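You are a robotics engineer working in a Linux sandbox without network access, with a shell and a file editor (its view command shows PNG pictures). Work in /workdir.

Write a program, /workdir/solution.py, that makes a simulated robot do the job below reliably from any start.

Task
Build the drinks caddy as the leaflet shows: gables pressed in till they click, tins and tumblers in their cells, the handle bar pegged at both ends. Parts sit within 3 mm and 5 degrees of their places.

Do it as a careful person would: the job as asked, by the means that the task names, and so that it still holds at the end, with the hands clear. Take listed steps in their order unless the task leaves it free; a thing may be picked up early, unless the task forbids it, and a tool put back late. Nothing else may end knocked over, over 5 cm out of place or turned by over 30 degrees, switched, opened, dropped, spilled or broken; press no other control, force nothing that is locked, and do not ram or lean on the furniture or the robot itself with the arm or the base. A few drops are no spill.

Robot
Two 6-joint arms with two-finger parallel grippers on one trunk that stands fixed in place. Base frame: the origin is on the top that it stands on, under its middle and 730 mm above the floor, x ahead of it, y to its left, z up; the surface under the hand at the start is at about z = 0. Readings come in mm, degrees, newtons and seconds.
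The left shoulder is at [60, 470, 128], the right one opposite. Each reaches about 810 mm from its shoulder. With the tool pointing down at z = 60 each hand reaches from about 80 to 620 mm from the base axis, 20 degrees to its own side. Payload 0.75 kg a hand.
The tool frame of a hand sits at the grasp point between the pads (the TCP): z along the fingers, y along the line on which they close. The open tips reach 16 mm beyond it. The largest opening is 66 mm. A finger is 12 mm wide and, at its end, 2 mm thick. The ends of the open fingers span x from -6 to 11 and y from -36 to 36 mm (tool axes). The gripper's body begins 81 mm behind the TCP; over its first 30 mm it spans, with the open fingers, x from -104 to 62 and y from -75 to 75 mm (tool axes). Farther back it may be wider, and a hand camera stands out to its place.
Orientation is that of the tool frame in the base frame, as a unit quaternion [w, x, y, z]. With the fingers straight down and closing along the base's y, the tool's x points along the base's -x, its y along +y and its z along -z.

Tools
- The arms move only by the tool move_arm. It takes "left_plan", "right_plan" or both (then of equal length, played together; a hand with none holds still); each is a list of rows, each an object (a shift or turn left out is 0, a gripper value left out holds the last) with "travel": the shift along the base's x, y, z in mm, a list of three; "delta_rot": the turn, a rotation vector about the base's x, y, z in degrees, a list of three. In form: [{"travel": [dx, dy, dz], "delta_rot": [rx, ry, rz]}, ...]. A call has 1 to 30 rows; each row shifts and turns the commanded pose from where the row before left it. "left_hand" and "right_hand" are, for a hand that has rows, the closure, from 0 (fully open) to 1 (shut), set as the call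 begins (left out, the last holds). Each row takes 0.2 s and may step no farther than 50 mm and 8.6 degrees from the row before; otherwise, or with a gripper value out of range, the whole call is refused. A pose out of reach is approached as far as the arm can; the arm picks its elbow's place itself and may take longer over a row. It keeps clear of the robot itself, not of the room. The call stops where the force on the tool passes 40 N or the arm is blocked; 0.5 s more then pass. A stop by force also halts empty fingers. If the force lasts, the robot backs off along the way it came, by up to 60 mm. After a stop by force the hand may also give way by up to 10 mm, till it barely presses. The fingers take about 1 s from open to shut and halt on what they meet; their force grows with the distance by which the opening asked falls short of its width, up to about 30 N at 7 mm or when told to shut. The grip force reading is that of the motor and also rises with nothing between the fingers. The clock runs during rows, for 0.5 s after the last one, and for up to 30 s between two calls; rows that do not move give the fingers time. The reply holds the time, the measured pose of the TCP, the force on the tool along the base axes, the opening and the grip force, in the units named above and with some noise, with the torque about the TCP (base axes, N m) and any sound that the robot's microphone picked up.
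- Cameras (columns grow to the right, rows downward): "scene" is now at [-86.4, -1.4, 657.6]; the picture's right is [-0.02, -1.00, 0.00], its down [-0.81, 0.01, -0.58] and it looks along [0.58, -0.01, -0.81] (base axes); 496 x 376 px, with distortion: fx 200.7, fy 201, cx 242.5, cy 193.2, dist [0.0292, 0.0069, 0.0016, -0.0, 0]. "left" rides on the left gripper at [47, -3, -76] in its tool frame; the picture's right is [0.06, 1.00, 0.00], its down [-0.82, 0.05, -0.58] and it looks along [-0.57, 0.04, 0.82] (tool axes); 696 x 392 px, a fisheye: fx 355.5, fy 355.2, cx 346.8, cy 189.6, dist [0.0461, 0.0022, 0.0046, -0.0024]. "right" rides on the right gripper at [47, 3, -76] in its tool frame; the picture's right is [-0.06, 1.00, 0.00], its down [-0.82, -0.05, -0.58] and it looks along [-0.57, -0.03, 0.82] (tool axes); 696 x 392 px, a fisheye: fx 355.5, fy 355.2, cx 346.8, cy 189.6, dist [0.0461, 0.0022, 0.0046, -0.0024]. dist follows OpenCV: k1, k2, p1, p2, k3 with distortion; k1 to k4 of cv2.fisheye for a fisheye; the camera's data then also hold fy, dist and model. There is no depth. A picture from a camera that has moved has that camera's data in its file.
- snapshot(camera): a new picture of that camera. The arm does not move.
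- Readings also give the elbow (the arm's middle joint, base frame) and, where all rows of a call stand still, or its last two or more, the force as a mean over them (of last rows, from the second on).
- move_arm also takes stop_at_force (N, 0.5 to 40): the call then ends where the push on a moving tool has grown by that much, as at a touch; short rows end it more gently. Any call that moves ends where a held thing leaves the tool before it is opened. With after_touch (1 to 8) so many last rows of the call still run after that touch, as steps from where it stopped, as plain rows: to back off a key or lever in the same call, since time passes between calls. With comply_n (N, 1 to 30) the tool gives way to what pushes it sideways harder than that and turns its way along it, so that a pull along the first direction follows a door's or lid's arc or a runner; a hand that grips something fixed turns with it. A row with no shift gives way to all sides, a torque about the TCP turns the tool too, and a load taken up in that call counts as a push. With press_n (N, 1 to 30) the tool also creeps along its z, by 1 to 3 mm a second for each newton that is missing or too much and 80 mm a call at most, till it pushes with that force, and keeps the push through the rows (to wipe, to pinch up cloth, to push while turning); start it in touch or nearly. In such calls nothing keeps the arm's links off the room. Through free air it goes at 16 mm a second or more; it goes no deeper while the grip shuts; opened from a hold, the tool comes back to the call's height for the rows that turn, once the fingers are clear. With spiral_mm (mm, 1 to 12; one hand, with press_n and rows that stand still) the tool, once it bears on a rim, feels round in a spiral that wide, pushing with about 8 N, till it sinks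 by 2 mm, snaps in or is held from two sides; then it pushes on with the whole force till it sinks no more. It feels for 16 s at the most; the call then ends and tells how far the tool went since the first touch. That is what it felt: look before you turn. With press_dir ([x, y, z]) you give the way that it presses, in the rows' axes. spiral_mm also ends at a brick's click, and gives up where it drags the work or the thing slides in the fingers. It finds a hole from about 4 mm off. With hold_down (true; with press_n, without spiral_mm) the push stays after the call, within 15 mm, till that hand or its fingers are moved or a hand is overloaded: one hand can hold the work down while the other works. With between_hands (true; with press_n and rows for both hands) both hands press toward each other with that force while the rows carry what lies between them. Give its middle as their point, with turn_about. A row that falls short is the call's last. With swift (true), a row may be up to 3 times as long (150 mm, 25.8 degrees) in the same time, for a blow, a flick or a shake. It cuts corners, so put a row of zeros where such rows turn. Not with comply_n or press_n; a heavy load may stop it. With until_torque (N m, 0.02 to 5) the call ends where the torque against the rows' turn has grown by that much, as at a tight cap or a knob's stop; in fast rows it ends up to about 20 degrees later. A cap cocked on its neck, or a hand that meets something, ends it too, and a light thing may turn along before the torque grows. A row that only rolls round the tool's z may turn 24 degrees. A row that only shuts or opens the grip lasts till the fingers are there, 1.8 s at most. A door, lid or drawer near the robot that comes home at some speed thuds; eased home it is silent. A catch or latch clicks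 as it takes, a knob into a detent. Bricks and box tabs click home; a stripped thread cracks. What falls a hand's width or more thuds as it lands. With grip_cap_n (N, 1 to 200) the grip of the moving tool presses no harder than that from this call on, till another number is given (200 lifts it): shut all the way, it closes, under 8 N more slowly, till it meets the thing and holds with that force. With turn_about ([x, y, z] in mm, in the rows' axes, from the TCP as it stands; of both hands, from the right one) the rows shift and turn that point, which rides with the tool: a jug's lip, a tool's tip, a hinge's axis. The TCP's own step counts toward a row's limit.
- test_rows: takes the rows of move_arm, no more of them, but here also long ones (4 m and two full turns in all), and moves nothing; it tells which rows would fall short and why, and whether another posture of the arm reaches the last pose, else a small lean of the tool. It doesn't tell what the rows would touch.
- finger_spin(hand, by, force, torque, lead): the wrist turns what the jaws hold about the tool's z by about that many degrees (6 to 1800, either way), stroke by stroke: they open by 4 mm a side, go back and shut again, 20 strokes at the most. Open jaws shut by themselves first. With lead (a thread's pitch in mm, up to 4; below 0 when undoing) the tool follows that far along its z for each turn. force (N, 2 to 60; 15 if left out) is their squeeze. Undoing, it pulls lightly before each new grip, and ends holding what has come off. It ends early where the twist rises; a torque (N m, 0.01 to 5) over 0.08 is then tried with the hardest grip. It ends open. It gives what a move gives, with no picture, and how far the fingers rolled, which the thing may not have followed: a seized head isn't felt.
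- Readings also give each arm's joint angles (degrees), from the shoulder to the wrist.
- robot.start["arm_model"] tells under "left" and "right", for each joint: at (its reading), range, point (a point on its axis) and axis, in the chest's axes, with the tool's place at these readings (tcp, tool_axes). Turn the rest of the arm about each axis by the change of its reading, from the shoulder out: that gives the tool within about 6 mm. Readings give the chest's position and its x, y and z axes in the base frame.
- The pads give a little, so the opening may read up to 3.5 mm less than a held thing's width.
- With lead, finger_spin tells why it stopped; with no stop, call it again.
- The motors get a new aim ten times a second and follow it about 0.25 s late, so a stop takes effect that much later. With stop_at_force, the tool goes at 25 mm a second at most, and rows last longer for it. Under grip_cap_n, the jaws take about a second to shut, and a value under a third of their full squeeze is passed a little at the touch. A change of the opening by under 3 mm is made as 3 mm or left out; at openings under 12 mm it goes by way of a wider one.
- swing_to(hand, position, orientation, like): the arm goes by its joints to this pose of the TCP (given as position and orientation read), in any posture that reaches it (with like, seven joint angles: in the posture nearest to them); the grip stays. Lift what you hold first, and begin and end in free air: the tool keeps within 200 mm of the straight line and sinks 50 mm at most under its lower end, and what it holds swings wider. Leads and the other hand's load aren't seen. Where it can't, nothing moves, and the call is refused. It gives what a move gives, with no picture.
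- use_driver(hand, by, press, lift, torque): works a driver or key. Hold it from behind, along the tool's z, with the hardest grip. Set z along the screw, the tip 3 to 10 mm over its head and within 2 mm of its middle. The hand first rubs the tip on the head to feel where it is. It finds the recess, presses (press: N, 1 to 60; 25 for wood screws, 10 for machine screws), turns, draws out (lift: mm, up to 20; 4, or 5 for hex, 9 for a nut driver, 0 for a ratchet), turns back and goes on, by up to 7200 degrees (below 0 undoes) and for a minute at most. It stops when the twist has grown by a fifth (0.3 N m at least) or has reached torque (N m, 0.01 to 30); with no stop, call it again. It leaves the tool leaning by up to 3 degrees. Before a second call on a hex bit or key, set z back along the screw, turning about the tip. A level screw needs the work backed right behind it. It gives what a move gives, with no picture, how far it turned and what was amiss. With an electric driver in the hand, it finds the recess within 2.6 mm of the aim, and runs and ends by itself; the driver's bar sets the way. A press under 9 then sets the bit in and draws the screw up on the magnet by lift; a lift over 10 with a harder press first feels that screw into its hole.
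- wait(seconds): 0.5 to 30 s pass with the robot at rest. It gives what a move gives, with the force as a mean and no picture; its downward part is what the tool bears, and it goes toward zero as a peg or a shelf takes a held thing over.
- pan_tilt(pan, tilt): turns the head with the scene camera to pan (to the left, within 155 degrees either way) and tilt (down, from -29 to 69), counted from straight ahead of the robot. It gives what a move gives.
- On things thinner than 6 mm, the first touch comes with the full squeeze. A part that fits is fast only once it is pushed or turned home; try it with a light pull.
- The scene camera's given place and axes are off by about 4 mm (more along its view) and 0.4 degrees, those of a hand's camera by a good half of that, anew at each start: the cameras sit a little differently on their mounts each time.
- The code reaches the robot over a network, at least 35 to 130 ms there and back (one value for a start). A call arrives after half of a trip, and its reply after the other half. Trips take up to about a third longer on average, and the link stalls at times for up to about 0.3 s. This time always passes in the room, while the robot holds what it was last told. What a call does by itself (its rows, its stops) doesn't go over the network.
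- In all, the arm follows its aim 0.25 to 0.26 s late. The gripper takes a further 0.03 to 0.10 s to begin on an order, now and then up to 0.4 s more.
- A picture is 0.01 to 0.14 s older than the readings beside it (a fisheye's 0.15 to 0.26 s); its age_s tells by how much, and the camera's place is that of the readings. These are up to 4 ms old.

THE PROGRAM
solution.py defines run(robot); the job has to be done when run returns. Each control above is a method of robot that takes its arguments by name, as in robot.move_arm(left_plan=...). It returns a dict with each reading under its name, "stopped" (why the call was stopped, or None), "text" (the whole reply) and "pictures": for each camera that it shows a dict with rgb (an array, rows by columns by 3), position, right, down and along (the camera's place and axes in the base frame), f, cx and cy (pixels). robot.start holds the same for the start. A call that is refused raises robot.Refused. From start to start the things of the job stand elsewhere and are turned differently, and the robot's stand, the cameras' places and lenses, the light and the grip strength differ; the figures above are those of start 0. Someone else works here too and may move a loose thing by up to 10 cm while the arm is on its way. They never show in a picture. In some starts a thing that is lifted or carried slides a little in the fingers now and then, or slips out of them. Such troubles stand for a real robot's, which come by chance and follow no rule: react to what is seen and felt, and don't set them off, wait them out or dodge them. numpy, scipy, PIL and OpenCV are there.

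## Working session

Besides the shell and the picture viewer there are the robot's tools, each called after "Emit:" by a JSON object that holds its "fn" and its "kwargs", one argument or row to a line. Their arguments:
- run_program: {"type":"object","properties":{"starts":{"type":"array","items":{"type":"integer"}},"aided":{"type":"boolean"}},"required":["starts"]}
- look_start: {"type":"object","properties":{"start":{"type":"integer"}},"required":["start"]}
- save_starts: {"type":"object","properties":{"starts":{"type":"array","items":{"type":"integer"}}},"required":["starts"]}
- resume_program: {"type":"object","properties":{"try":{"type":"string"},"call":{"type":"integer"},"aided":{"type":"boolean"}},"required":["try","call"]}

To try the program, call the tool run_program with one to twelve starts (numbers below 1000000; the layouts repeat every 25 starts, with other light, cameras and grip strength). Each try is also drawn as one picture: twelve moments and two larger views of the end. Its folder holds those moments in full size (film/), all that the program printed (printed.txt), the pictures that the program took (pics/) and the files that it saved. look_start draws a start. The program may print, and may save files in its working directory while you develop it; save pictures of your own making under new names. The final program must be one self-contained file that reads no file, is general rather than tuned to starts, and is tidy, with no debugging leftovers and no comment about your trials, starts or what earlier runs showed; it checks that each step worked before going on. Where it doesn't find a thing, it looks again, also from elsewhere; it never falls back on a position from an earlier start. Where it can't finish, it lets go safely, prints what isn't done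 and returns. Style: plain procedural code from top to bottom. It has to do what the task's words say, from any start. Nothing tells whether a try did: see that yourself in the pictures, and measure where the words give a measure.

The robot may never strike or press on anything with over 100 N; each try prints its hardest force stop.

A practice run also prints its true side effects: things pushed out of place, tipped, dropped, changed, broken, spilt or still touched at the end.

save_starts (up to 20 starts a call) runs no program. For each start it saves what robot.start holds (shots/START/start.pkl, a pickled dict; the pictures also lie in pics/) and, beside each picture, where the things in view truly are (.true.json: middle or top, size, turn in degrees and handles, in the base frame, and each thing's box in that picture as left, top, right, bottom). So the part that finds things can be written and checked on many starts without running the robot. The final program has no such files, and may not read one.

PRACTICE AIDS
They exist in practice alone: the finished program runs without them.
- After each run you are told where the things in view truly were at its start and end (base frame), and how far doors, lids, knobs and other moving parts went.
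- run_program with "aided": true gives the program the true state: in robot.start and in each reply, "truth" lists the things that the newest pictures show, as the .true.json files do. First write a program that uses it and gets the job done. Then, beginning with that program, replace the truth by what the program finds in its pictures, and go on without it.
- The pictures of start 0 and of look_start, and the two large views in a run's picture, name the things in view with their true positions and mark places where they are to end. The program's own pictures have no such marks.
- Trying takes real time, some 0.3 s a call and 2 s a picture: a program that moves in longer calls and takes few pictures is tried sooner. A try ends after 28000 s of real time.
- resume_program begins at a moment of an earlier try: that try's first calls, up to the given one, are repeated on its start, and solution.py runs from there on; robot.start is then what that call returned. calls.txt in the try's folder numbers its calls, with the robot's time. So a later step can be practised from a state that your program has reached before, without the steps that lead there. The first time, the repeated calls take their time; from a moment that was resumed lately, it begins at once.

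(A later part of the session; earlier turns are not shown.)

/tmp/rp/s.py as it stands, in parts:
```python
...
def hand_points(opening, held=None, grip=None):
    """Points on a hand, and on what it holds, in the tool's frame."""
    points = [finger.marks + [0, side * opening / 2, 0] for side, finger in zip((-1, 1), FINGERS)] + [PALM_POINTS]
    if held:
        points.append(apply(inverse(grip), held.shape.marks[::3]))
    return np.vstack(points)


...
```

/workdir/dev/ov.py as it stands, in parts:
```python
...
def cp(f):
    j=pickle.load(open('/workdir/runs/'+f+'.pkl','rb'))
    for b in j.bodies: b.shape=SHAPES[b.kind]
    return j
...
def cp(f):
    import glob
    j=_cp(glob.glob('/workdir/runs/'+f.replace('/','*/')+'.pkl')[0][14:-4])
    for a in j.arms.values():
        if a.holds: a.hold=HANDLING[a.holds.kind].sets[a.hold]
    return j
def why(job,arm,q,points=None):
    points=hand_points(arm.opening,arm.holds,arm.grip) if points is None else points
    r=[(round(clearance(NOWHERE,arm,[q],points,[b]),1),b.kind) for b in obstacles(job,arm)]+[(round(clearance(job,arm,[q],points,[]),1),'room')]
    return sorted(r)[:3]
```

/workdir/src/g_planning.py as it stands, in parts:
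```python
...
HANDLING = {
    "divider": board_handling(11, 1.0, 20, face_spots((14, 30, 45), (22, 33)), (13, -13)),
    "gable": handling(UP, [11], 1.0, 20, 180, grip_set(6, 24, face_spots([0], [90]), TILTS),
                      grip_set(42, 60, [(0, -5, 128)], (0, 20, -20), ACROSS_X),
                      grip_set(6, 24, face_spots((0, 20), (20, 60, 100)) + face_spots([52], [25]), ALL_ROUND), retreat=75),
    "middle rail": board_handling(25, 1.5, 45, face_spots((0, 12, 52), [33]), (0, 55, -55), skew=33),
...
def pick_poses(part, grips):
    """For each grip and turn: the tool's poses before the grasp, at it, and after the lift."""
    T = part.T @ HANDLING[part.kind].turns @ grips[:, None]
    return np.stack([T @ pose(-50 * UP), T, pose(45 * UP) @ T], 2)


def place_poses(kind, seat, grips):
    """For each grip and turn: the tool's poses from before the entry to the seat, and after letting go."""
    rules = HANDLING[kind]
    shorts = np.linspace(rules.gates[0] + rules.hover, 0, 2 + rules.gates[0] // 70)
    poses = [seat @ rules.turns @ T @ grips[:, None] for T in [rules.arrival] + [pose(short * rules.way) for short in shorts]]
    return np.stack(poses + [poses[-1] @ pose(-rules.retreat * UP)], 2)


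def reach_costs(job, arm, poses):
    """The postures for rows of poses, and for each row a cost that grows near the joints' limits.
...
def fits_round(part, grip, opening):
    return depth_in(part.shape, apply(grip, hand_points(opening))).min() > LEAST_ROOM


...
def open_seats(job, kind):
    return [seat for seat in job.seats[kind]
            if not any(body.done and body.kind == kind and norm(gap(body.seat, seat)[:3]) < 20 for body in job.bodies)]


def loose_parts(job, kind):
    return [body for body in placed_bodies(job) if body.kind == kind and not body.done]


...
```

View /workdir/v/a.png

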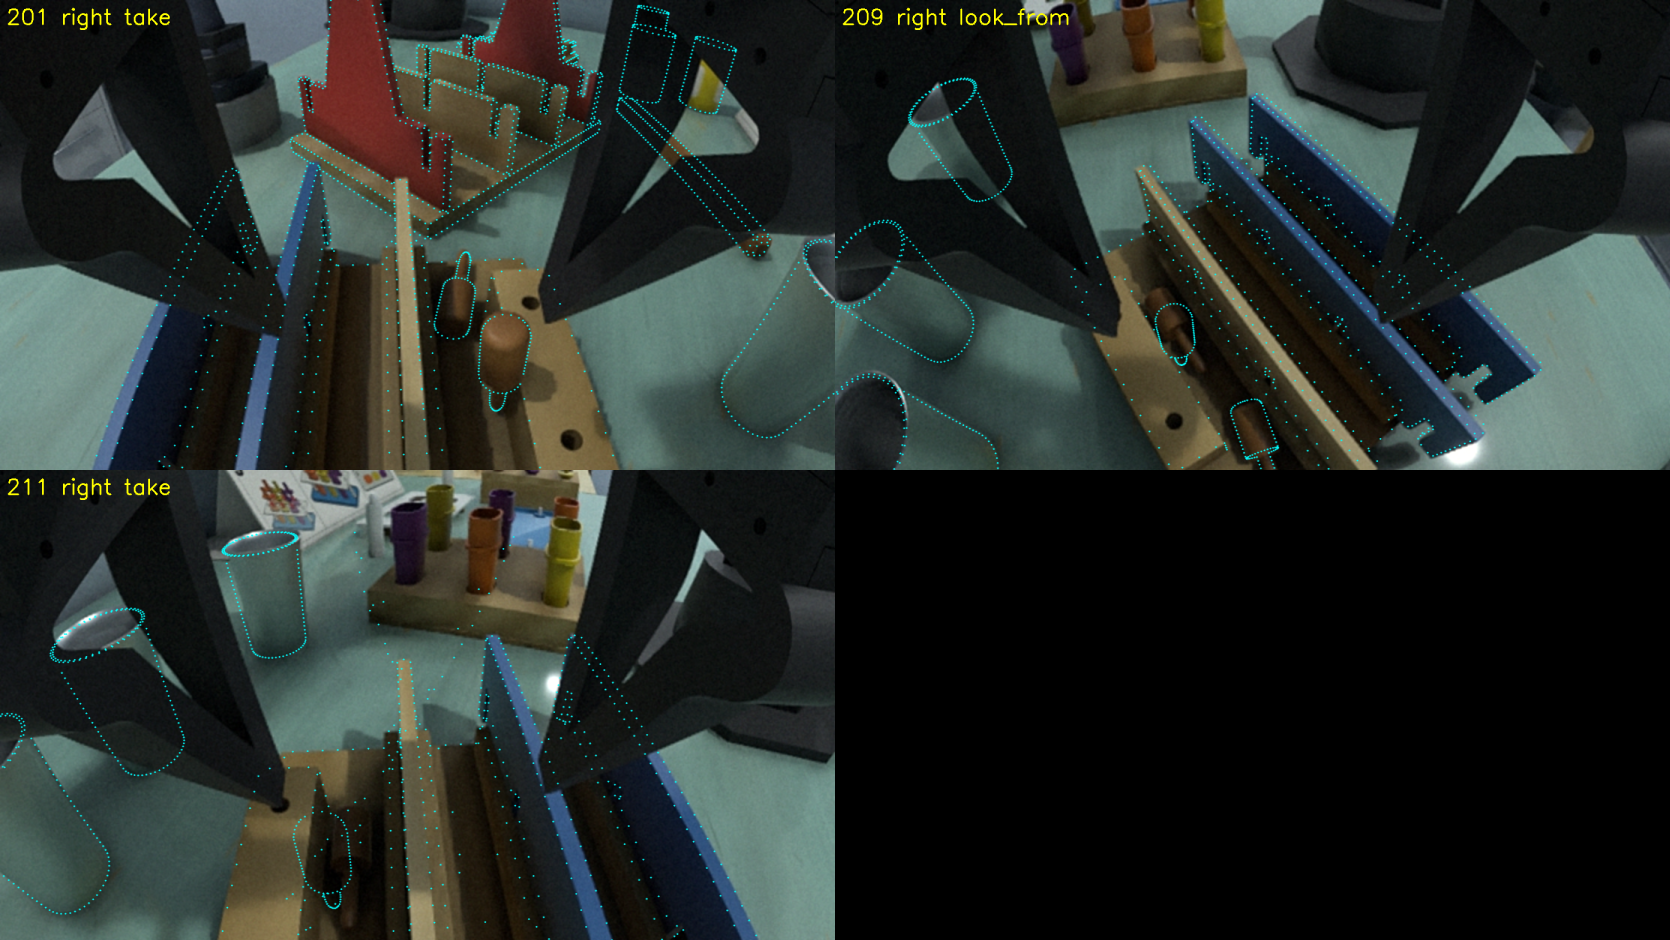

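```bash
cd /workdir && sed -n '/^def plan_meeting/,$p' src/g_planning.py | grep -v '^$'; cat > /tmp/t.py <<'EOF'
import sys; sys.path.insert(0,'/workdir/dev')
from ov import *
j=cp('035_start106/cp_234'); p=loose_parts(j,'side rail')[0]; seat=open_seats(j,'side rail')[0]; hold=HANDLING['side rail'].sets[0]
print((j.floor.T@seat)[:3,3])
for arm in j.arms.values():
    out=[]
    for n,g in enumerate(hold.grips):
        poses=place_poses('side rail',j.floor.T@seat,g[None])[0]; paths,c=reach_costs(j,arm,poses)
        for i in np.flatnonzero(c<np.inf):
            out.append((min(why(j,arm,q,hand_points(10))[0] for q in paths[i]),n,i,round(c[i])))
    print(arm.hand,len(out),[(float(a[0][0]),a[0][1],a[1],a[3]) for a in sorted(out)[::-1][:6]])
j=cp('035_start103/cp_203'); p=loose_parts(j,'gable')[0]; print(p.T.round(2))
for hold in HANDLING['gable'].sets[1:2]:
  for arm in j.arms.values():
    for n,g in enumerate(hold.grips):
        poses=pick_poses(p,g[None])[0]; paths,c=reach_costs(j,arm,poses)
        for i in np.flatnonzero(c<np.inf): print(arm.hand,n,i,fits_round(p,g,hold.opening),min([x for x in why(j,arm,q,hand_points(hold.opening)) if x[1]!='gable'][0] for q in paths[i]))
EOF
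python /tmp/t.py
```

```text
def plan_meeting(job, giver, taker, taker_grip):
    """The pose of a held part at which both arms are at ease while it changes hands; None if there is none."""
    part, bodies = giver.holds, fixed_obstacles(job, [giver.holds])
    random = np.random.default_rng(4)
    T = np.tile(np.eye(4), (6000, 1, 1))
    T[:, :3, :3] = Rotation.from_quat(random.normal(size=(len(T), 4))).as_matrix()
    middles = random.uniform([240, -120, 150], [460, 200, 280], (len(T), 3))
    T[:, :3, 3] = middles - T[:, :3, :3] @ (giver.grip + taker_grip)[:3, 3] / 2
    rows = [np.stack([T @ grip, T @ grip @ pose(-back * UP)], 1) for grip, back in ((giver.grip, 90), (taker_grip, 50))]
    (giving, costs), (taking, more) = (reach_costs(job, arm, poses) for arm, poses in zip((giver, taker), rows))
    over_caddy = (np.abs(apply(inverse(job.floor.T), middles)[:, :2]) < [140, 105]).all(1)
    costs = costs + more + 0.05 * middles[:, 2] + 8 * over_caddy + 0.02 * np.abs(giving[:, 0] - giver.q).max(1)
    for row in np.argsort(costs)[:min(80, np.isfinite(costs).sum())]:
        links = arm_bodies(giver, giving[row, 0])[3:]
        if min(clearance(job, giver, giving[row], hand_points(giver.opening, part, giver.grip), bodies),
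               clearance(job, taker, taking[row], hand_points(FULL_OPENING), bodies + links)) >= job.margin + 5:
            return T[row]
    return None
# ---------------------------------------------------------------- choosing where the caddy stands
OUTLINE = SHAPES["floor"].marks[SHAPES["floor"].marks[:, 2] < -11.9][::3]
FINE = 4.0
def flat_poses(spots):
    """Poses of the caddy from rows of x, y and heading."""
    T = np.tile(pose(12 * UP), spots.shape[:-1] + (1, 1))
    T[..., :2, 3] = spots[..., :2]
    T[..., :3, :3] = Rotation.from_rotvec(spots.reshape(-1, 3)[:, 2:] * UP, degrees=True).as_matrix().reshape(T[..., :3, :3].shape)
    return T
def free_table(job, but):
    """For each spot of the table: how far it is to the nearest thing, but for some."""
    taken = cv2.resize(np.uint8(job.heights > 0), None, fx=CELL / FINE, fy=CELL / FINE, interpolation=cv2.INTER_NEAREST)
    outlines = [apply(body.T, body.shape.corners) for body in fixed_obstacles(job, but)]
    for corners in outlines + [round_piece((100, 0)) + shoulder for shoulder in SHOULDER.values()]:
        cv2.fillConvexPoly(taken, cv2.convexHull(np.int32(((corners[:, :2] - CORNER) / FINE).round()[:, ::-1])), 1)
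    spots = np.moveaxis(np.indices(taken.shape), 0, -1) * FINE + CORNER
    taken |= (spots[..., 0] < 0) | (spots @ WALL_WAYS.T > job.walls).any(-1)
    return np.float32(ndimage.distance_transform_edt(1 - taken) * FINE)
def room_on_table(free, spots):
    T = flat_poses(spots)
    points = T[..., None, :2, 3] + OUTLINE[:, :2] @ np.swapaxes(T[..., :2, :2], -1, -2)
    return sample(free, (points.reshape(-1, len(OUTLINE), 2) - CORNER)[..., ::-1] / FINE).min(1).reshape(spots.shape[:-1])
def stand_picks(job, part):
    """For each arm: the cost of picking a part up with each of its first grips, once the parts before it are gone."""
    kinds, hold = list(SEATS), HANDLING[part.kind].sets[0]
    gone = [body for body in job.bodies if body.kind in kinds[:kinds.index(part.kind) + 1] or body is job.floor]
    return [np.array([pick_choice(job, arm, part, hold, number, gone).cost for number in range(len(hold.grips))])
            for arm in job.arms.values()]
def stand_places(job, kind, seat, stands):
    """For each arm, pose of the caddy and first grip: roughly what it costs to set a part into a seat."""
    rules, kinds = HANDLING[kind], list(SEATS)
    rows = place_poses(kind, seat, rules.sets[0].grips)[:, ::1 + 2 * rules.round]
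    built = [new_body(other, T) for other in kinds[:kinds.index(kind) + 1] for T in SEATS[other] if norm(gap(T, seat)[:3]) > 1]
    points = hand_points(rules.sets[0].width + 4)
    costs = np.full((2, len(stands), len(rows)), np.inf)
    for number, row in itertools.product(range(len(rows)), range(rows.shape[1])):
        balls = np.vstack([apply(T, points) for T in rows[number, row]])
        if room_for(NOWHERE, balls, np.zeros(len(balls)), built, 2 * LEAST_ROOM) > LEAST_ROOM:
            for arm, arm_costs in zip(job.arms.values(), costs):
                found = reach_costs(job, arm, stands[:, None] @ rows[number, row, :-1])[1]
                arm_costs[:, number] = np.minimum(arm_costs[:, number], found)
    return costs
def parts_of(job, *kinds):
    return [body for body in job.bodies if body.kind in kinds]
def open_seats(job, kind):
    return [seat for seat in job.seats[kind]
            if not any(body.done and body.kind == kind and norm(gap(body.seat, seat)[:3]) < 20 for body in job.bodies)]
def loose_parts(job, kind):
    return [body for body in placed_bodies(job) if body.kind == kind and not body.done]
def work_costs(job, kind, stands):
    """For each pose of the caddy: how hard it would be to put in the loose parts of a kind."""
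    parts, seats, hold = loose_parts(job, kind), open_seats(job, kind), HANDLING[kind].sets[0]
    if not seats:
        return np.zeros(len(stands))
    places = [stand_places(job, kind, seat, stands) for seat in seats]
    costs = np.array([[np.minimum(HANDOVER_COST + 25 + (place + hold.costs).min((0, 2)), 250) for place in places]] * len(seats))
    for i, part in enumerate(parts):
        picks = np.array(stand_picks(job, part))
        costs[i] = np.minimum(costs[i], [(place + picks[:, None]).min((0, 2)) for place in places])
    return np.min([sum(costs[i, j] ** 2 for i, j in enumerate(order)) for order in itertools.permutations(range(len(seats)))], axis=0)
def next_transfer(job, kind):
    """The plan for the part of a kind that is best put in next; None if there is none."""
    parts, seats = loose_parts(job, kind), open_seats(job, kind)
    plans = [[plan_transfer(job, part, seat) for seat in seats] for part in parts]
    orders = [[plans[i][j] for i, j in enumerate(order)] for order in itertools.permutations(range(len(seats)), len(parts))]
    best = min(orders, key=lambda order: sum(plan.cost if plan else 200 for plan in order), default=[])
    if kind == "peg" and len(seats) > 1:
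        outer = np.sign(parts_of(job, "bar")[0].seat[0, 3])
        best = [plan for row in ([best] + plans) for plan in row if plan and plan.seat[0, 3] * outer >= 0][:1]
    return min(filter(None, best), key=lambda plan: plan.cost, default=None)
def spot_of(T):
    return np.r_[T[:2, 3], heading(T[:3, 0])]
def drag_route(free, start, goal, spots):
    """The places on the roomiest way, with one bend, along which the caddy can slide to a goal; None if there is none."""
    bends = np.vstack([(start + goal) / 2, spots[np.random.default_rng(3).permutation(len(spots))[:300]]])
    bends[:, 2] = bends[0, 2] + wrap(bends[:, 2] - bends[0, 2], 180)
    shares = np.linspace(0, 1, 9)[1:, None]
    ways = np.concatenate([start + (bends[:, None] - start) * shares, bends[:, None] + (goal - bends[:, None]) * shares], 1)
    room = room_on_table(free, ways).min(1)
    length = (np.linalg.norm((bends - start) * [1, 1, 2], axis=1) + np.linalg.norm((goal - bends) * [1, 1, 2], axis=1))
    best = np.argmax(np.minimum(room, 20) - length / 25 - 100 * (room < min(10, room_on_table(free, start[None])[0] - 1)))
    return ways[best] if room[best] >= min(10, room_on_table(free, start[None])[0] - 1) else None
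def better_stands(job):
    """Ways to slide the caddy to where the rest of the job is clearly easier, best first."""
    free, here = free_table(job, group_of(job, job.floor)), spot_of(job.floor.T)
    spots = np.array(list(itertools.product(range(190, 360, 20), range(-60, 260, 20), range(-90, 90, 10))), float)
    spots = np.vstack([here, spots[room_on_table(free, spots) > 16]])
    spots[:, 2] = here[2] + wrap(spots[:, 2] - here[2], 180)
    halves = (0,) if any(body.done and body.kind in CANS for body in job.bodies) else (0, 180)
    costs = np.min([sum(work_costs(job, kind, flat_poses(spots + [0, 0, half])) for kind in CANS) for half in halves], axis=0)
    costs += sum(work_costs(job, kind, flat_poses(spots)) for kind in SEATS if kind not in CANS)
    costs[1:] += 500 + 3 * np.linalg.norm((spots[1:] - here) * [1, 1, 2], axis=1)
    for number in np.argsort(costs)[:40]:
        if number == 0:
            return
        way = drag_route(free, here, spots[number], spots)
        if way is not None:
            yield way
[127.19  62.84  11.32]
left 23 [(4.1, 'divider', 21, 36), (3.0, 'divider', 28, 3), (-0.0, 'gable', 24, 14), (-0.1, 'gable', 4, 12), (-0.7, 'gable', 22, 17), (-1.2, 'gable', 30, 5)]
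right 3 [(-1.8, 'post', 23, 12), (-2.0, 'post', 7, 21), (-2.4, 'post', 0, 13)]
[[  -0.82   -0.      0.58  506.63]
 [   0.58   -0.      0.82 -267.49]
 [  -0.      1.      0.      1.8 ]
 [   0.      0.      0.      1.  ]]
right 3 1 True (np.float64(-1.4), 'room')
right 4 1 True (np.float64(-1.4), 'room')
```

```bash
cd /workdir && grep -n "FINGERS\|last_seen\|\.slid\|\.clicks\|LEAST_ROOM" src/*.py | cut -c1-120 | sed 's/src\///' | awk -F: '{printf "%s:%s ", substr($1,1,1), $2}'; echo; sed -n '/^def new_arm/,/^def carry/p' src/d_motion.py | grep -v '^$'; sed -n '/^def look(/,/^def viewpoints/p' src/e_looking.py | grep -v '^$'; grep -n "^TELLING\|^LIDS" -A1 src/*.py | cut -c1-200
```

```text
b:108 b:124 d:61 d:130 d:224 f:62 g:74 g:116 g:122 g:302 h:51 i:155 i:157 i:164 i:172 i:178 k:15 k:31 k:58 k:98 k:99 
def new_arm(hand, reading):
    q = read_joints(hand, reading)
    arm = Record(hand=hand, q=q, lag=np.r_[SAG, FRICTION, np.zeros(6)], lag_cov=np.diag(LAG_SPREAD ** 2),
                 base=np.eye(4), offsets=np.zeros(6), mount=np.eye(4),
                 camera=inverse(forward(hand, q)) @ given_pose(reading["pictures"][hand]),
                 opening=reading[hand + "_grip_width"], force=np.zeros(3), holds=None, hold=None, grip=None)
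    lose_command(arm)
    return arm
def tool(arm, q=None):
    """Where the tool truly is, or would be at other joint readings."""
    return arm.base @ forward(arm.hand, (arm.q if q is None else q) + arm.offsets)
def postures(arm, poses):
    """The joint readings for true poses."""
    return solve_joints(arm.hand, inverse(arm.base) @ poses) - arm.offsets
def joints_for(arm, T, spare=0.0):
    """The joint readings for a pose; None unless it lies within reach with that many degrees to spare."""
    q = postures(arm, T)
    return q if spare_of(q) > spare else None
def arm_bodies(arm, q=None):
    joints = chain(arm.hand, arm.q if q is None else q)[1]
    links = [link_body(joints[0] * [1, 1, 0], joints[0], 75), link_body(joints[0], joints[2], 50),
             link_body(joints[2], joints[3], 50)]
    return gripper_bodies(tool(arm, q), arm.opening) + links
def carry(arm):
def look(job, camera):
    """Takes a picture, balanced so that the table has its usual colour."""
    picture = job.robot.snapshot(camera=camera)["pictures"][camera]
    screens = []
    if camera == "scene":
        T = job.head_error @ given_pose(picture)
    else:
        arm = job.arms[camera]
        arm.q = solve_joints(camera, given_pose(picture) @ inverse(arm.camera))
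        T = camera_pose(arm)
        carry(arm)
    for arm in job.arms.values():
        parts = arm_bodies(arm)
        screens += parts[:2] if arm.hand == camera else parts
    view = new_view(camera, picture, T, screens)
    gains = table_gains(view, placed_bodies(job))
    if gains is not None:
        job.gains[camera].append(gains)
    if job.gains[camera]:
        view.rgb *= np.median(job.gains[camera][-9:], axis=0)
    return view
def viewpoint(arm, target, azimuth, dip, distance):
    """The tool's pose from which its camera sees a point between the open fingers."""
    R = rz(azimuth) @ ry(dip - 65) @ DOWN
    eye = target - distance * R @ ry(-25) @ UP
    return pose(eye - R @ arm.camera[:3, 3], R)
def viewpoints(job, arm, target, dips, distances, azimuths=range(0, 360, 20)):
src/b_shapes.py:102:LIDS = {kind: make_shape(SHAPES[kind].colour, [round_piece((26.5, 64), (26.5, 88))])
src/b_shapes.py-103-        for kind in ("orange tin", "lemon tin", "berry tin")}
src/b_shapes.py:104:TELLING = dict(LIDS, tumbler=MOUTH)
src/b_shapes.py-105-FINGER = np.array([[x, y, z] for xs, ys, z in (((-4, 9), (0, 2.5), 16.5), ((-17, 19), (0, 15), -22),
```

```bash
cd /workdir && wc -l src/*.py && cp -r src bak/src_ctx8 && cat src/a_base.py && sed -n 1,200p src/b_shapes.py
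```

```text
   168 src/a_base.py
   159 src/b_shapes.py
   381 src/c_vision.py
   365 src/d_motion.py
   183 src/e_looking.py
    87 src/f_finding.py
   378 src/g_planning.py
   232 src/h_measuring.py
   223 src/i_handling.py
   153 src/k_job.py
  2329 total
"""Builds the drinks caddy. Lengths are in mm, angles in degrees, poses are 4 x 4 matrices."""
import contextlib
import functools
import itertools
import math
from types import SimpleNamespace as Record

import cv2
import numpy as np
from scipy import ndimage
from scipy.optimize import least_squares
from scipy.spatial import ConvexHull
from scipy.spatial.transform import Rotation

HANDS = ("left", "right")
OTHER = {"left": "right", "right": "left"}
UP = np.array([0.0, 0.0, 1.0])
DOWN = np.diag([-1.0, 1.0, -1.0])


class Trouble(Exception):
    """A step did not work."""


class NoWay(Trouble):
    """An arm cannot get to a pose; it has not moved."""


# ---------------------------------------------------------------- poses

def rx(a):
    c, s = math.cos(math.radians(a)), math.sin(math.radians(a))
    return np.array([[1, 0, 0], [0, c, -s], [0, s, c]])


def ry(a):
    c, s = math.cos(math.radians(a)), math.sin(math.radians(a))
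    return np.array([[c, 0, s], [0, 1, 0], [-s, 0, c]])


def rz(a):
    c, s = math.cos(math.radians(a)), math.sin(math.radians(a))
    return np.array([[c, -s, 0], [s, c, 0], [0, 0, 1]])


def turn(vector):
    return cv2.Rodrigues(np.radians(np.asarray(vector, float)))[0]


def turn_vector(R):
    return Rotation.from_matrix(R).as_rotvec(degrees=True)


def pose(p=(0, 0, 0), R=None):
    T = np.eye(4)
    T[:3, 3] = p
    if R is not None:
        T[:3, :3] = R
    return T


def twist(x):
    return pose(x[:3], turn(x[3:6]))


def inverse(T):
    return np.linalg.inv(T)


def apply(T, points):
    return np.asarray(points, float) @ T[:3, :3].T + T[:3, 3]


def shifted(T, by):
    return pose(T[:3, 3] + by, T[:3, :3])


def gap(A, B):
    """Shift and turn, in base axes, that lead from pose A to pose B."""
    return np.r_[B[:3, 3] - A[:3, 3], turn_vector(B[:3, :3] @ A[:3, :3].T)]


def moved(T, step):
    return pose(T[:3, 3] + step[:3], turn(step[3:]) @ T[:3, :3])


def norm(v):
    return float(np.linalg.norm(v))


def unit(v):
    return v / np.maximum(np.linalg.norm(v, axis=-1, keepdims=True), 1e-9)


def heading(v):
    return math.degrees(math.atan2(v[1], v[0]))


def wrap(angle, period=360):
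    return (angle + period / 2) % period - period / 2


def lean(T):
    return math.degrees(math.acos(min(1.0, max(-1.0, T[2, 2]))))


# ---------------------------------------------------------------- the arms' geometry

SHOULDER = {"left": np.array([60.0, 470.0, 128.0]), "right": np.array([60.0, -470.0, 128.0])}
ELBOW = np.array([59.55, 0.0, 300.0])
FOREARM, WRIST_TO_TCP = 300.0, 199.8
JOINT_SIGNS = {"left": np.array([-1, 1, 1, -1, 1, -1]), "right": np.ones(6)}
JOINT_LOW = np.array([-170, -99, 27, -168, 8, -168])
JOINT_HIGH = np.array([170, 65, 170, 168, 122, 168])


def chain(hand, q):
    """The tool's pose, and a point on and the direction of each joint's axis."""
    R0 = rz(q[0])
    R1 = R0 @ ry(q[1])
    R2 = R1 @ ry(q[2])
    R3 = R2 @ rz(q[3])
    R5 = R3 @ ry(q[4]) @ rz(q[5])
    shoulder = SHOULDER[hand]
    elbow = shoulder + R1 @ ELBOW
    wrist = elbow + FOREARM * R2[:, 2]
    points = np.array([shoulder, shoulder, elbow, wrist, wrist, wrist])
    axes = np.array([UP, R0[:, 1], R0[:, 1], R2[:, 2], R3[:, 1], R5[:, 2]])
    return pose(wrist + WRIST_TO_TCP * R5[:, 2], R5), points, axes


def forward(hand, q):
    return chain(hand, q)[0]


def jacobian(hand, q):
    """The tool's shift and turn for one degree of each joint."""
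    T, points, axes = chain(hand, q)
    return np.hstack([np.radians(np.cross(axes, T[:3, 3] - points)), axes]).T


def solve_joints(hand, T):
    """Joint angles for tool poses, elbow up; beyond the arm's length the elbow is past its limit."""
    x, y, z = np.moveaxis(T[..., :3, 3] - WRIST_TO_TCP * T[..., :3, 2] - SHOULDER[hand], -1, 0)
    upper, kink = norm(ELBOW), math.atan2(ELBOW[0], ELBOW[2])
    bend = np.arccos(np.clip((x * x + y * y + z * z - upper ** 2 - FOREARM ** 2) / (2 * upper * FOREARM), -1, 1))
    swing = np.arctan2(y, x)
    raised = np.arctan2(np.hypot(x, y), z) - np.arctan2(FOREARM * np.sin(bend), upper + FOREARM * np.cos(bend))
    c0, s0, c, s = np.cos(swing), np.sin(swing), np.cos(raised + bend), np.sin(raised + bend)
    M = np.stack([c0 * c, s0 * c, -s, -s0, c0, 0 * s, c0 * s, s0 * s, c], -1).reshape(x.shape + (3, 3)) @ T[..., :3, :3]
    return np.degrees(np.stack([swing, raised - kink, bend + kink, np.arctan2(M[..., 1, 2], M[..., 0, 2]),
                                np.arccos(M[..., 2, 2].clip(-1, 1)), np.arctan2(M[..., 2, 1], -M[..., 2, 0])], -1))


def spare_of(q):
    """How many degrees the joints have left before their limits; those of an outstretched elbow count for less."""
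    return np.minimum((q - JOINT_LOW) * [1, 1, 0.6, 1, 1, 1], JOINT_HIGH - q).min(-1)


def read_joints(hand, reading):
    """Joint angles as the motors tell them, sharpened by the finer position reading."""
    q = np.array(reading[hand + "_joint angles"])[[0, 1, 3, 4, 5, 6]] * JOINT_SIGNS[hand]
    w, x, y, z = reading[hand + "_orientation"]
    T = pose(reading[hand + "_position"], Rotation.from_quat([x, y, z, w]).as_matrix())
    weights = np.array([8, 8, 8, 20, 20, 20.0])
    A = np.vstack([jacobian(hand, q) * weights[:, None], 20 * np.eye(6)])
    b = np.r_[gap(forward(hand, q), T) * weights, np.zeros(6)]
    return q + np.linalg.lstsq(A, b, rcond=None)[0]


# ---------------------------------------------------------------- shapes
#
# A shape is a union of convex pieces. It has marks along its outer edges: a point, the edge's
# direction and the normals of the two faces that meet there.

def box(x0, x1, y0, y1, z0, z1):
    return np.array(list(itertools.product((x0, x1), (y0, y1), (z0, z1))), float)


def slab(*corners):
    """A piece of 6 mm board, from its outline in x and z."""
    return np.array([[x, y, z] for x, z in corners for y in (-3, 3)], float)


def round_piece(*rings, sides=24):
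    """A turned piece, from radii and heights."""
    angles = np.arange(sides) * 2 * math.pi / sides
    return np.array([[r * math.cos(a), r * math.sin(a), z] for r, z in rings for a in angles])


def depth_in(shape, points):
    """How far points lie outside a shape (near corners, somewhat less); negative inside."""
    heights = points @ shape.planes[:, :3].T + shape.planes[:, 3]
    return np.maximum.reduceat(heights, shape.firsts, axis=1).min(1)


def make_shape(colour, pieces, spacing=5.0):
    planes, firsts, marks = [], [], []
    for corners in pieces:
        hull = ConvexHull(corners)
        firsts.append(len(planes))
        planes += list(hull.equations[np.unique(hull.equations.round(4) + 0, axis=0, return_index=True)[1]])
        for i, j in itertools.product(range(len(hull.simplices)) if spacing else (), range(3)):
            one, two = hull.equations[i, :3], hull.equations[hull.neighbors[i, j], :3]
            if i < hull.neighbors[i, j] and one @ two < 0.9999:
                a, b = corners[np.delete(hull.simplices[i], j)]
                count = max(1, round(norm(b - a) / spacing))
                marks += [[a + (b - a) * (k + 0.5) / count, unit(b - a), one, two] for k in range(count)]
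    corners = np.vstack(pieces)
    shape = Record(colour=colour, planes=np.array(planes), firsts=np.array(firsts), corners=corners,
                   low=corners.min(0), high=corners.max(0))
    point, along, one, two = np.array(marks).reshape(-1, 4, 3).transpose(1, 0, 2)
    cosine = (one * two).sum(1, keepdims=True)
    probes = (one + two, 0.5 * one - unit(two - cosine * one), 0.5 * two - unit(one - cosine * two))
    keep = np.all([depth_in(shape, point + 0.2 * probe) > 0 for probe in probes], axis=0)
    shape.marks, shape.along, shape.one, shape.two = point[keep], along[keep], one[keep], two[keep]
    return shape


def notched(length, notches, from_top):
    """A 50 mm board with half-laps."""
    root, rim, lead = (25, 50, 46) if from_top else (25, 0, 4)
    pieces = [box(-length / 2, length / 2, -3, 3, root, 50 - rim)]
    ends = [-length / 2] + [x + side * 3.3 for x in notches for side in (-1, 1)] + [length / 2]
    for a, b in zip(ends[::2], ends[1::2]):
        cut_a, cut_b = 1.7 * (a > ends[0]), 1.7 * (b < ends[-1])
        pieces.append(slab((a, root), (b, root), (a, lead), (b, lead), (a + cut_a, rim), (b - cut_b, rim)))
    return pieces


def floor_pieces():
    strips = [box(-117, 117, a, b, -12, 0) for a, b in ((-83, -45.3), (-20.7, 20.7), (45.3, 83))]
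    ends = [-117] + [x + side * 3.3 for x in (-99, -33, 33, 99) for side in (-1, 1)] + [117]
    return strips + [box(a, b, y - 12.3, y + 12.3, -12, 0) for a, b in zip(ends[::2], ends[1::2]) for y in (-33, 33)]


def cheeks(length, slots):
    return [box(-length / 2, length / 2, y + side * 3.6, y + side * 8.8, 10, 30) for y in slots for side in (-1, 1)]


HOLE_HEIGHT = 128.0
TABS = [box(x - 12, x + 12, -3, 3, -11, 0) for x in (-33, 33)]
NECK = [slab((-40, 50), (40, 50), (-21, 119.5), (21, 119.5)),
        box(-21, -8.5, -3, 3, 119.5, 136.5), box(8.5, 21, -3, 3, 119.5, 136.5),
        slab((-21, 136.5), (21, 136.5), (-21, 139), (21, 139), (-13, 147), (13, 147))]
PLATE_SLOTS = (-67.5, -22.5, 22.5, 67.5)
RAIL_SLOTS = (0, -45, -90)
BAR_SECTIONS = ((-126, 6), (-122, 8), (122, 8), (126, 6))
RIM_SECTION = ((25.0, 76), (25.9, 76), (25.9, 83.4), (27.2, 83.4))
TIN = [round_piece((26.5, 4), (26.5, 88)), box(-1, 1, -1, 1, 0, 4)]  # a stub stands for the unpainted foot
TUMBLER_RIM = [np.array([rz(angle + side) @ [r, 0, z] for side in (0, 15) for r, z in RIM_SECTION]) for angle in range(0, 360, 15)]
SHAPES = {
    "floor": make_shape("wood", floor_pieces()),
    "divider": make_shape("wood", notched(162, (-66, 0, 66), True) + TABS),
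    "gable": make_shape("red", notched(162, (-66, 66), True) + TABS + NECK),
    "middle rail": make_shape("wood", notched(190, (-33, 33), False)),
    "side rail": make_shape("blue", notched(230, (-99, -33, 33, 99), False)),
    "bar": make_shape("brown", [np.vstack([box(x, x, -r, r, -r, r)[:4] for x, r in BAR_SECTIONS])]),
    "peg": make_shape("peg", [round_piece((8, 0), (8, 23), (7.8, 24), (7.2, 25), (6.2, 25.7), (5, 26), sides=16),
                              round_piece((1.5, -26), (2.6, -23), (3, -19), (3, 0), sides=16)], 2.0),
    "orange tin": make_shape("orange", TIN),
    "lemon tin": make_shape("yellow", TIN),
    "berry tin": make_shape("purple", TIN),
    "tumbler": make_shape("steel", [round_piece((22, 0), (25.9, 76))] + TUMBLER_RIM, 3.5),
    "plate rack": make_shape("wood", [box(-60, 60, -82.5, 82.5, 0, 10)] + cheeks(110, PLATE_SLOTS), 8.0),
    "rail rack": make_shape("wood", [box(-90, 90, -105, 65, 0, 10), box(-50, 50, 37.5, 62.5, 10, 40)]
                            + cheeks(170, RAIL_SLOTS), 8.0),
}
MOUTH = make_shape("dark steel", [round_piece((25.5, 83.5), (25.5, 84))])
LIDS = {kind: make_shape(SHAPES[kind].colour, [round_piece((26.5, 64), (26.5, 88))])
        for kind in ("orange tin", "lemon tin", "berry tin")}
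TELLING = dict(LIDS, tumbler=MOUTH)
FINGER = np.array([[x, y, z] for xs, ys, z in (((-4, 9), (0, 2.5), 16.5), ((-17, 19), (0, 15), -22),
                                               ((-29, 30), (4, 25), -52), ((-29, 30), (4, 25), -70))
                   for x in xs for y in ys], float)
FINGERS = [make_shape("dark", [FINGER * [1, side, 1]], 8.0) for side in (-1, 1)]
FINGERTIP = np.vstack([box(-1.56, 8.36, -0.07, 1.77, 15.6, 15.6), box(-11.6, 13.85, 2.72, 13.88, -12, -12)])[::2]
FINGERTIPS = [make_shape("black", [FINGERTIP * [1, side, 1]], 1.0) for side in (-1, 1)]
PALM = make_shape("dark", [box(-32, 32, -77, 77, -118, -68), box(30, 64, -14, 14, -92, -70),
                           box(-106, -30, -24, 24, -138, -82), box(-38, 38, -38, 38, -200, -118)], 12.0)


def new_body(kind, T=None, shape=None):
    return Record(kind=kind, shape=shape or SHAPES[kind], T=T)


def finger_bodies(T, opening, shapes):
    return [new_body("finger", T @ pose([0, side * opening / 2, 0]), shape) for side, shape in zip((-1, 1), shapes)]


def gripper_bodies(T, opening):
    return finger_bodies(T, opening, FINGERS) + [new_body("palm", T, PALM)]


def cast(bodies, eye, rays):
    """For each ray: how far it gets, the number of the body that it meets (-1 for none) and the normal there."""
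    reach, met, normals = np.full(len(rays), 1e4), np.full(len(rays), -1), np.tile(UP, (len(rays), 1))
    for number, body in enumerate(bodies):
        shape = body.shape
        origin, local = apply(inverse(body.T), eye), rays @ body.T[:3, :3] + 1e-9
        low, high = (shape.low - origin) / local, (shape.high - origin) / local
        near = np.flatnonzero(np.maximum(np.minimum(low, high).max(1), 0) < np.maximum(low, high).min(1))
        if not len(near):
            continue
        slopes = local[near] @ shape.planes[:, :3].T
        crossings = -(shape.planes[:, :3] @ origin + shape.planes[:, 3]) / slopes
        entries = np.where(slopes < 0, crossings, -1e6)
        enter = np.maximum.reduceat(entries, shape.firsts, axis=1)
        leave = np.minimum.reduceat(np.where(slopes > 0, crossings, 1e6), shape.firsts, axis=1)
        first = np.where((enter < leave) & (enter > 0), enter, 1e6).min(1)
        hit = first < reach[near]
        faces = np.abs(entries[hit] - first[hit, None]).argmin(1)
        reach[near[hit]], met[near[hit]] = first[hit], number
        normals[near[hit]] = shape.planes[faces, :3] @ body.T[:3, :3].T
    return reach, met, normals


def link_body(a, b, radius):
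    way = unit(b - a)
    side = unit(np.cross(way, [0.1, 0.2, 1]))
    T = pose(a, np.array([side, np.cross(way, side), way]).T)
    return new_body("link", T, link_shape(round(norm(b - a)), radius))


@functools.cache
def link_shape(length, radius):
    return make_shape("dark", [round_piece((radius, -radius), (radius, length + radius), sides=8)], 0)
```

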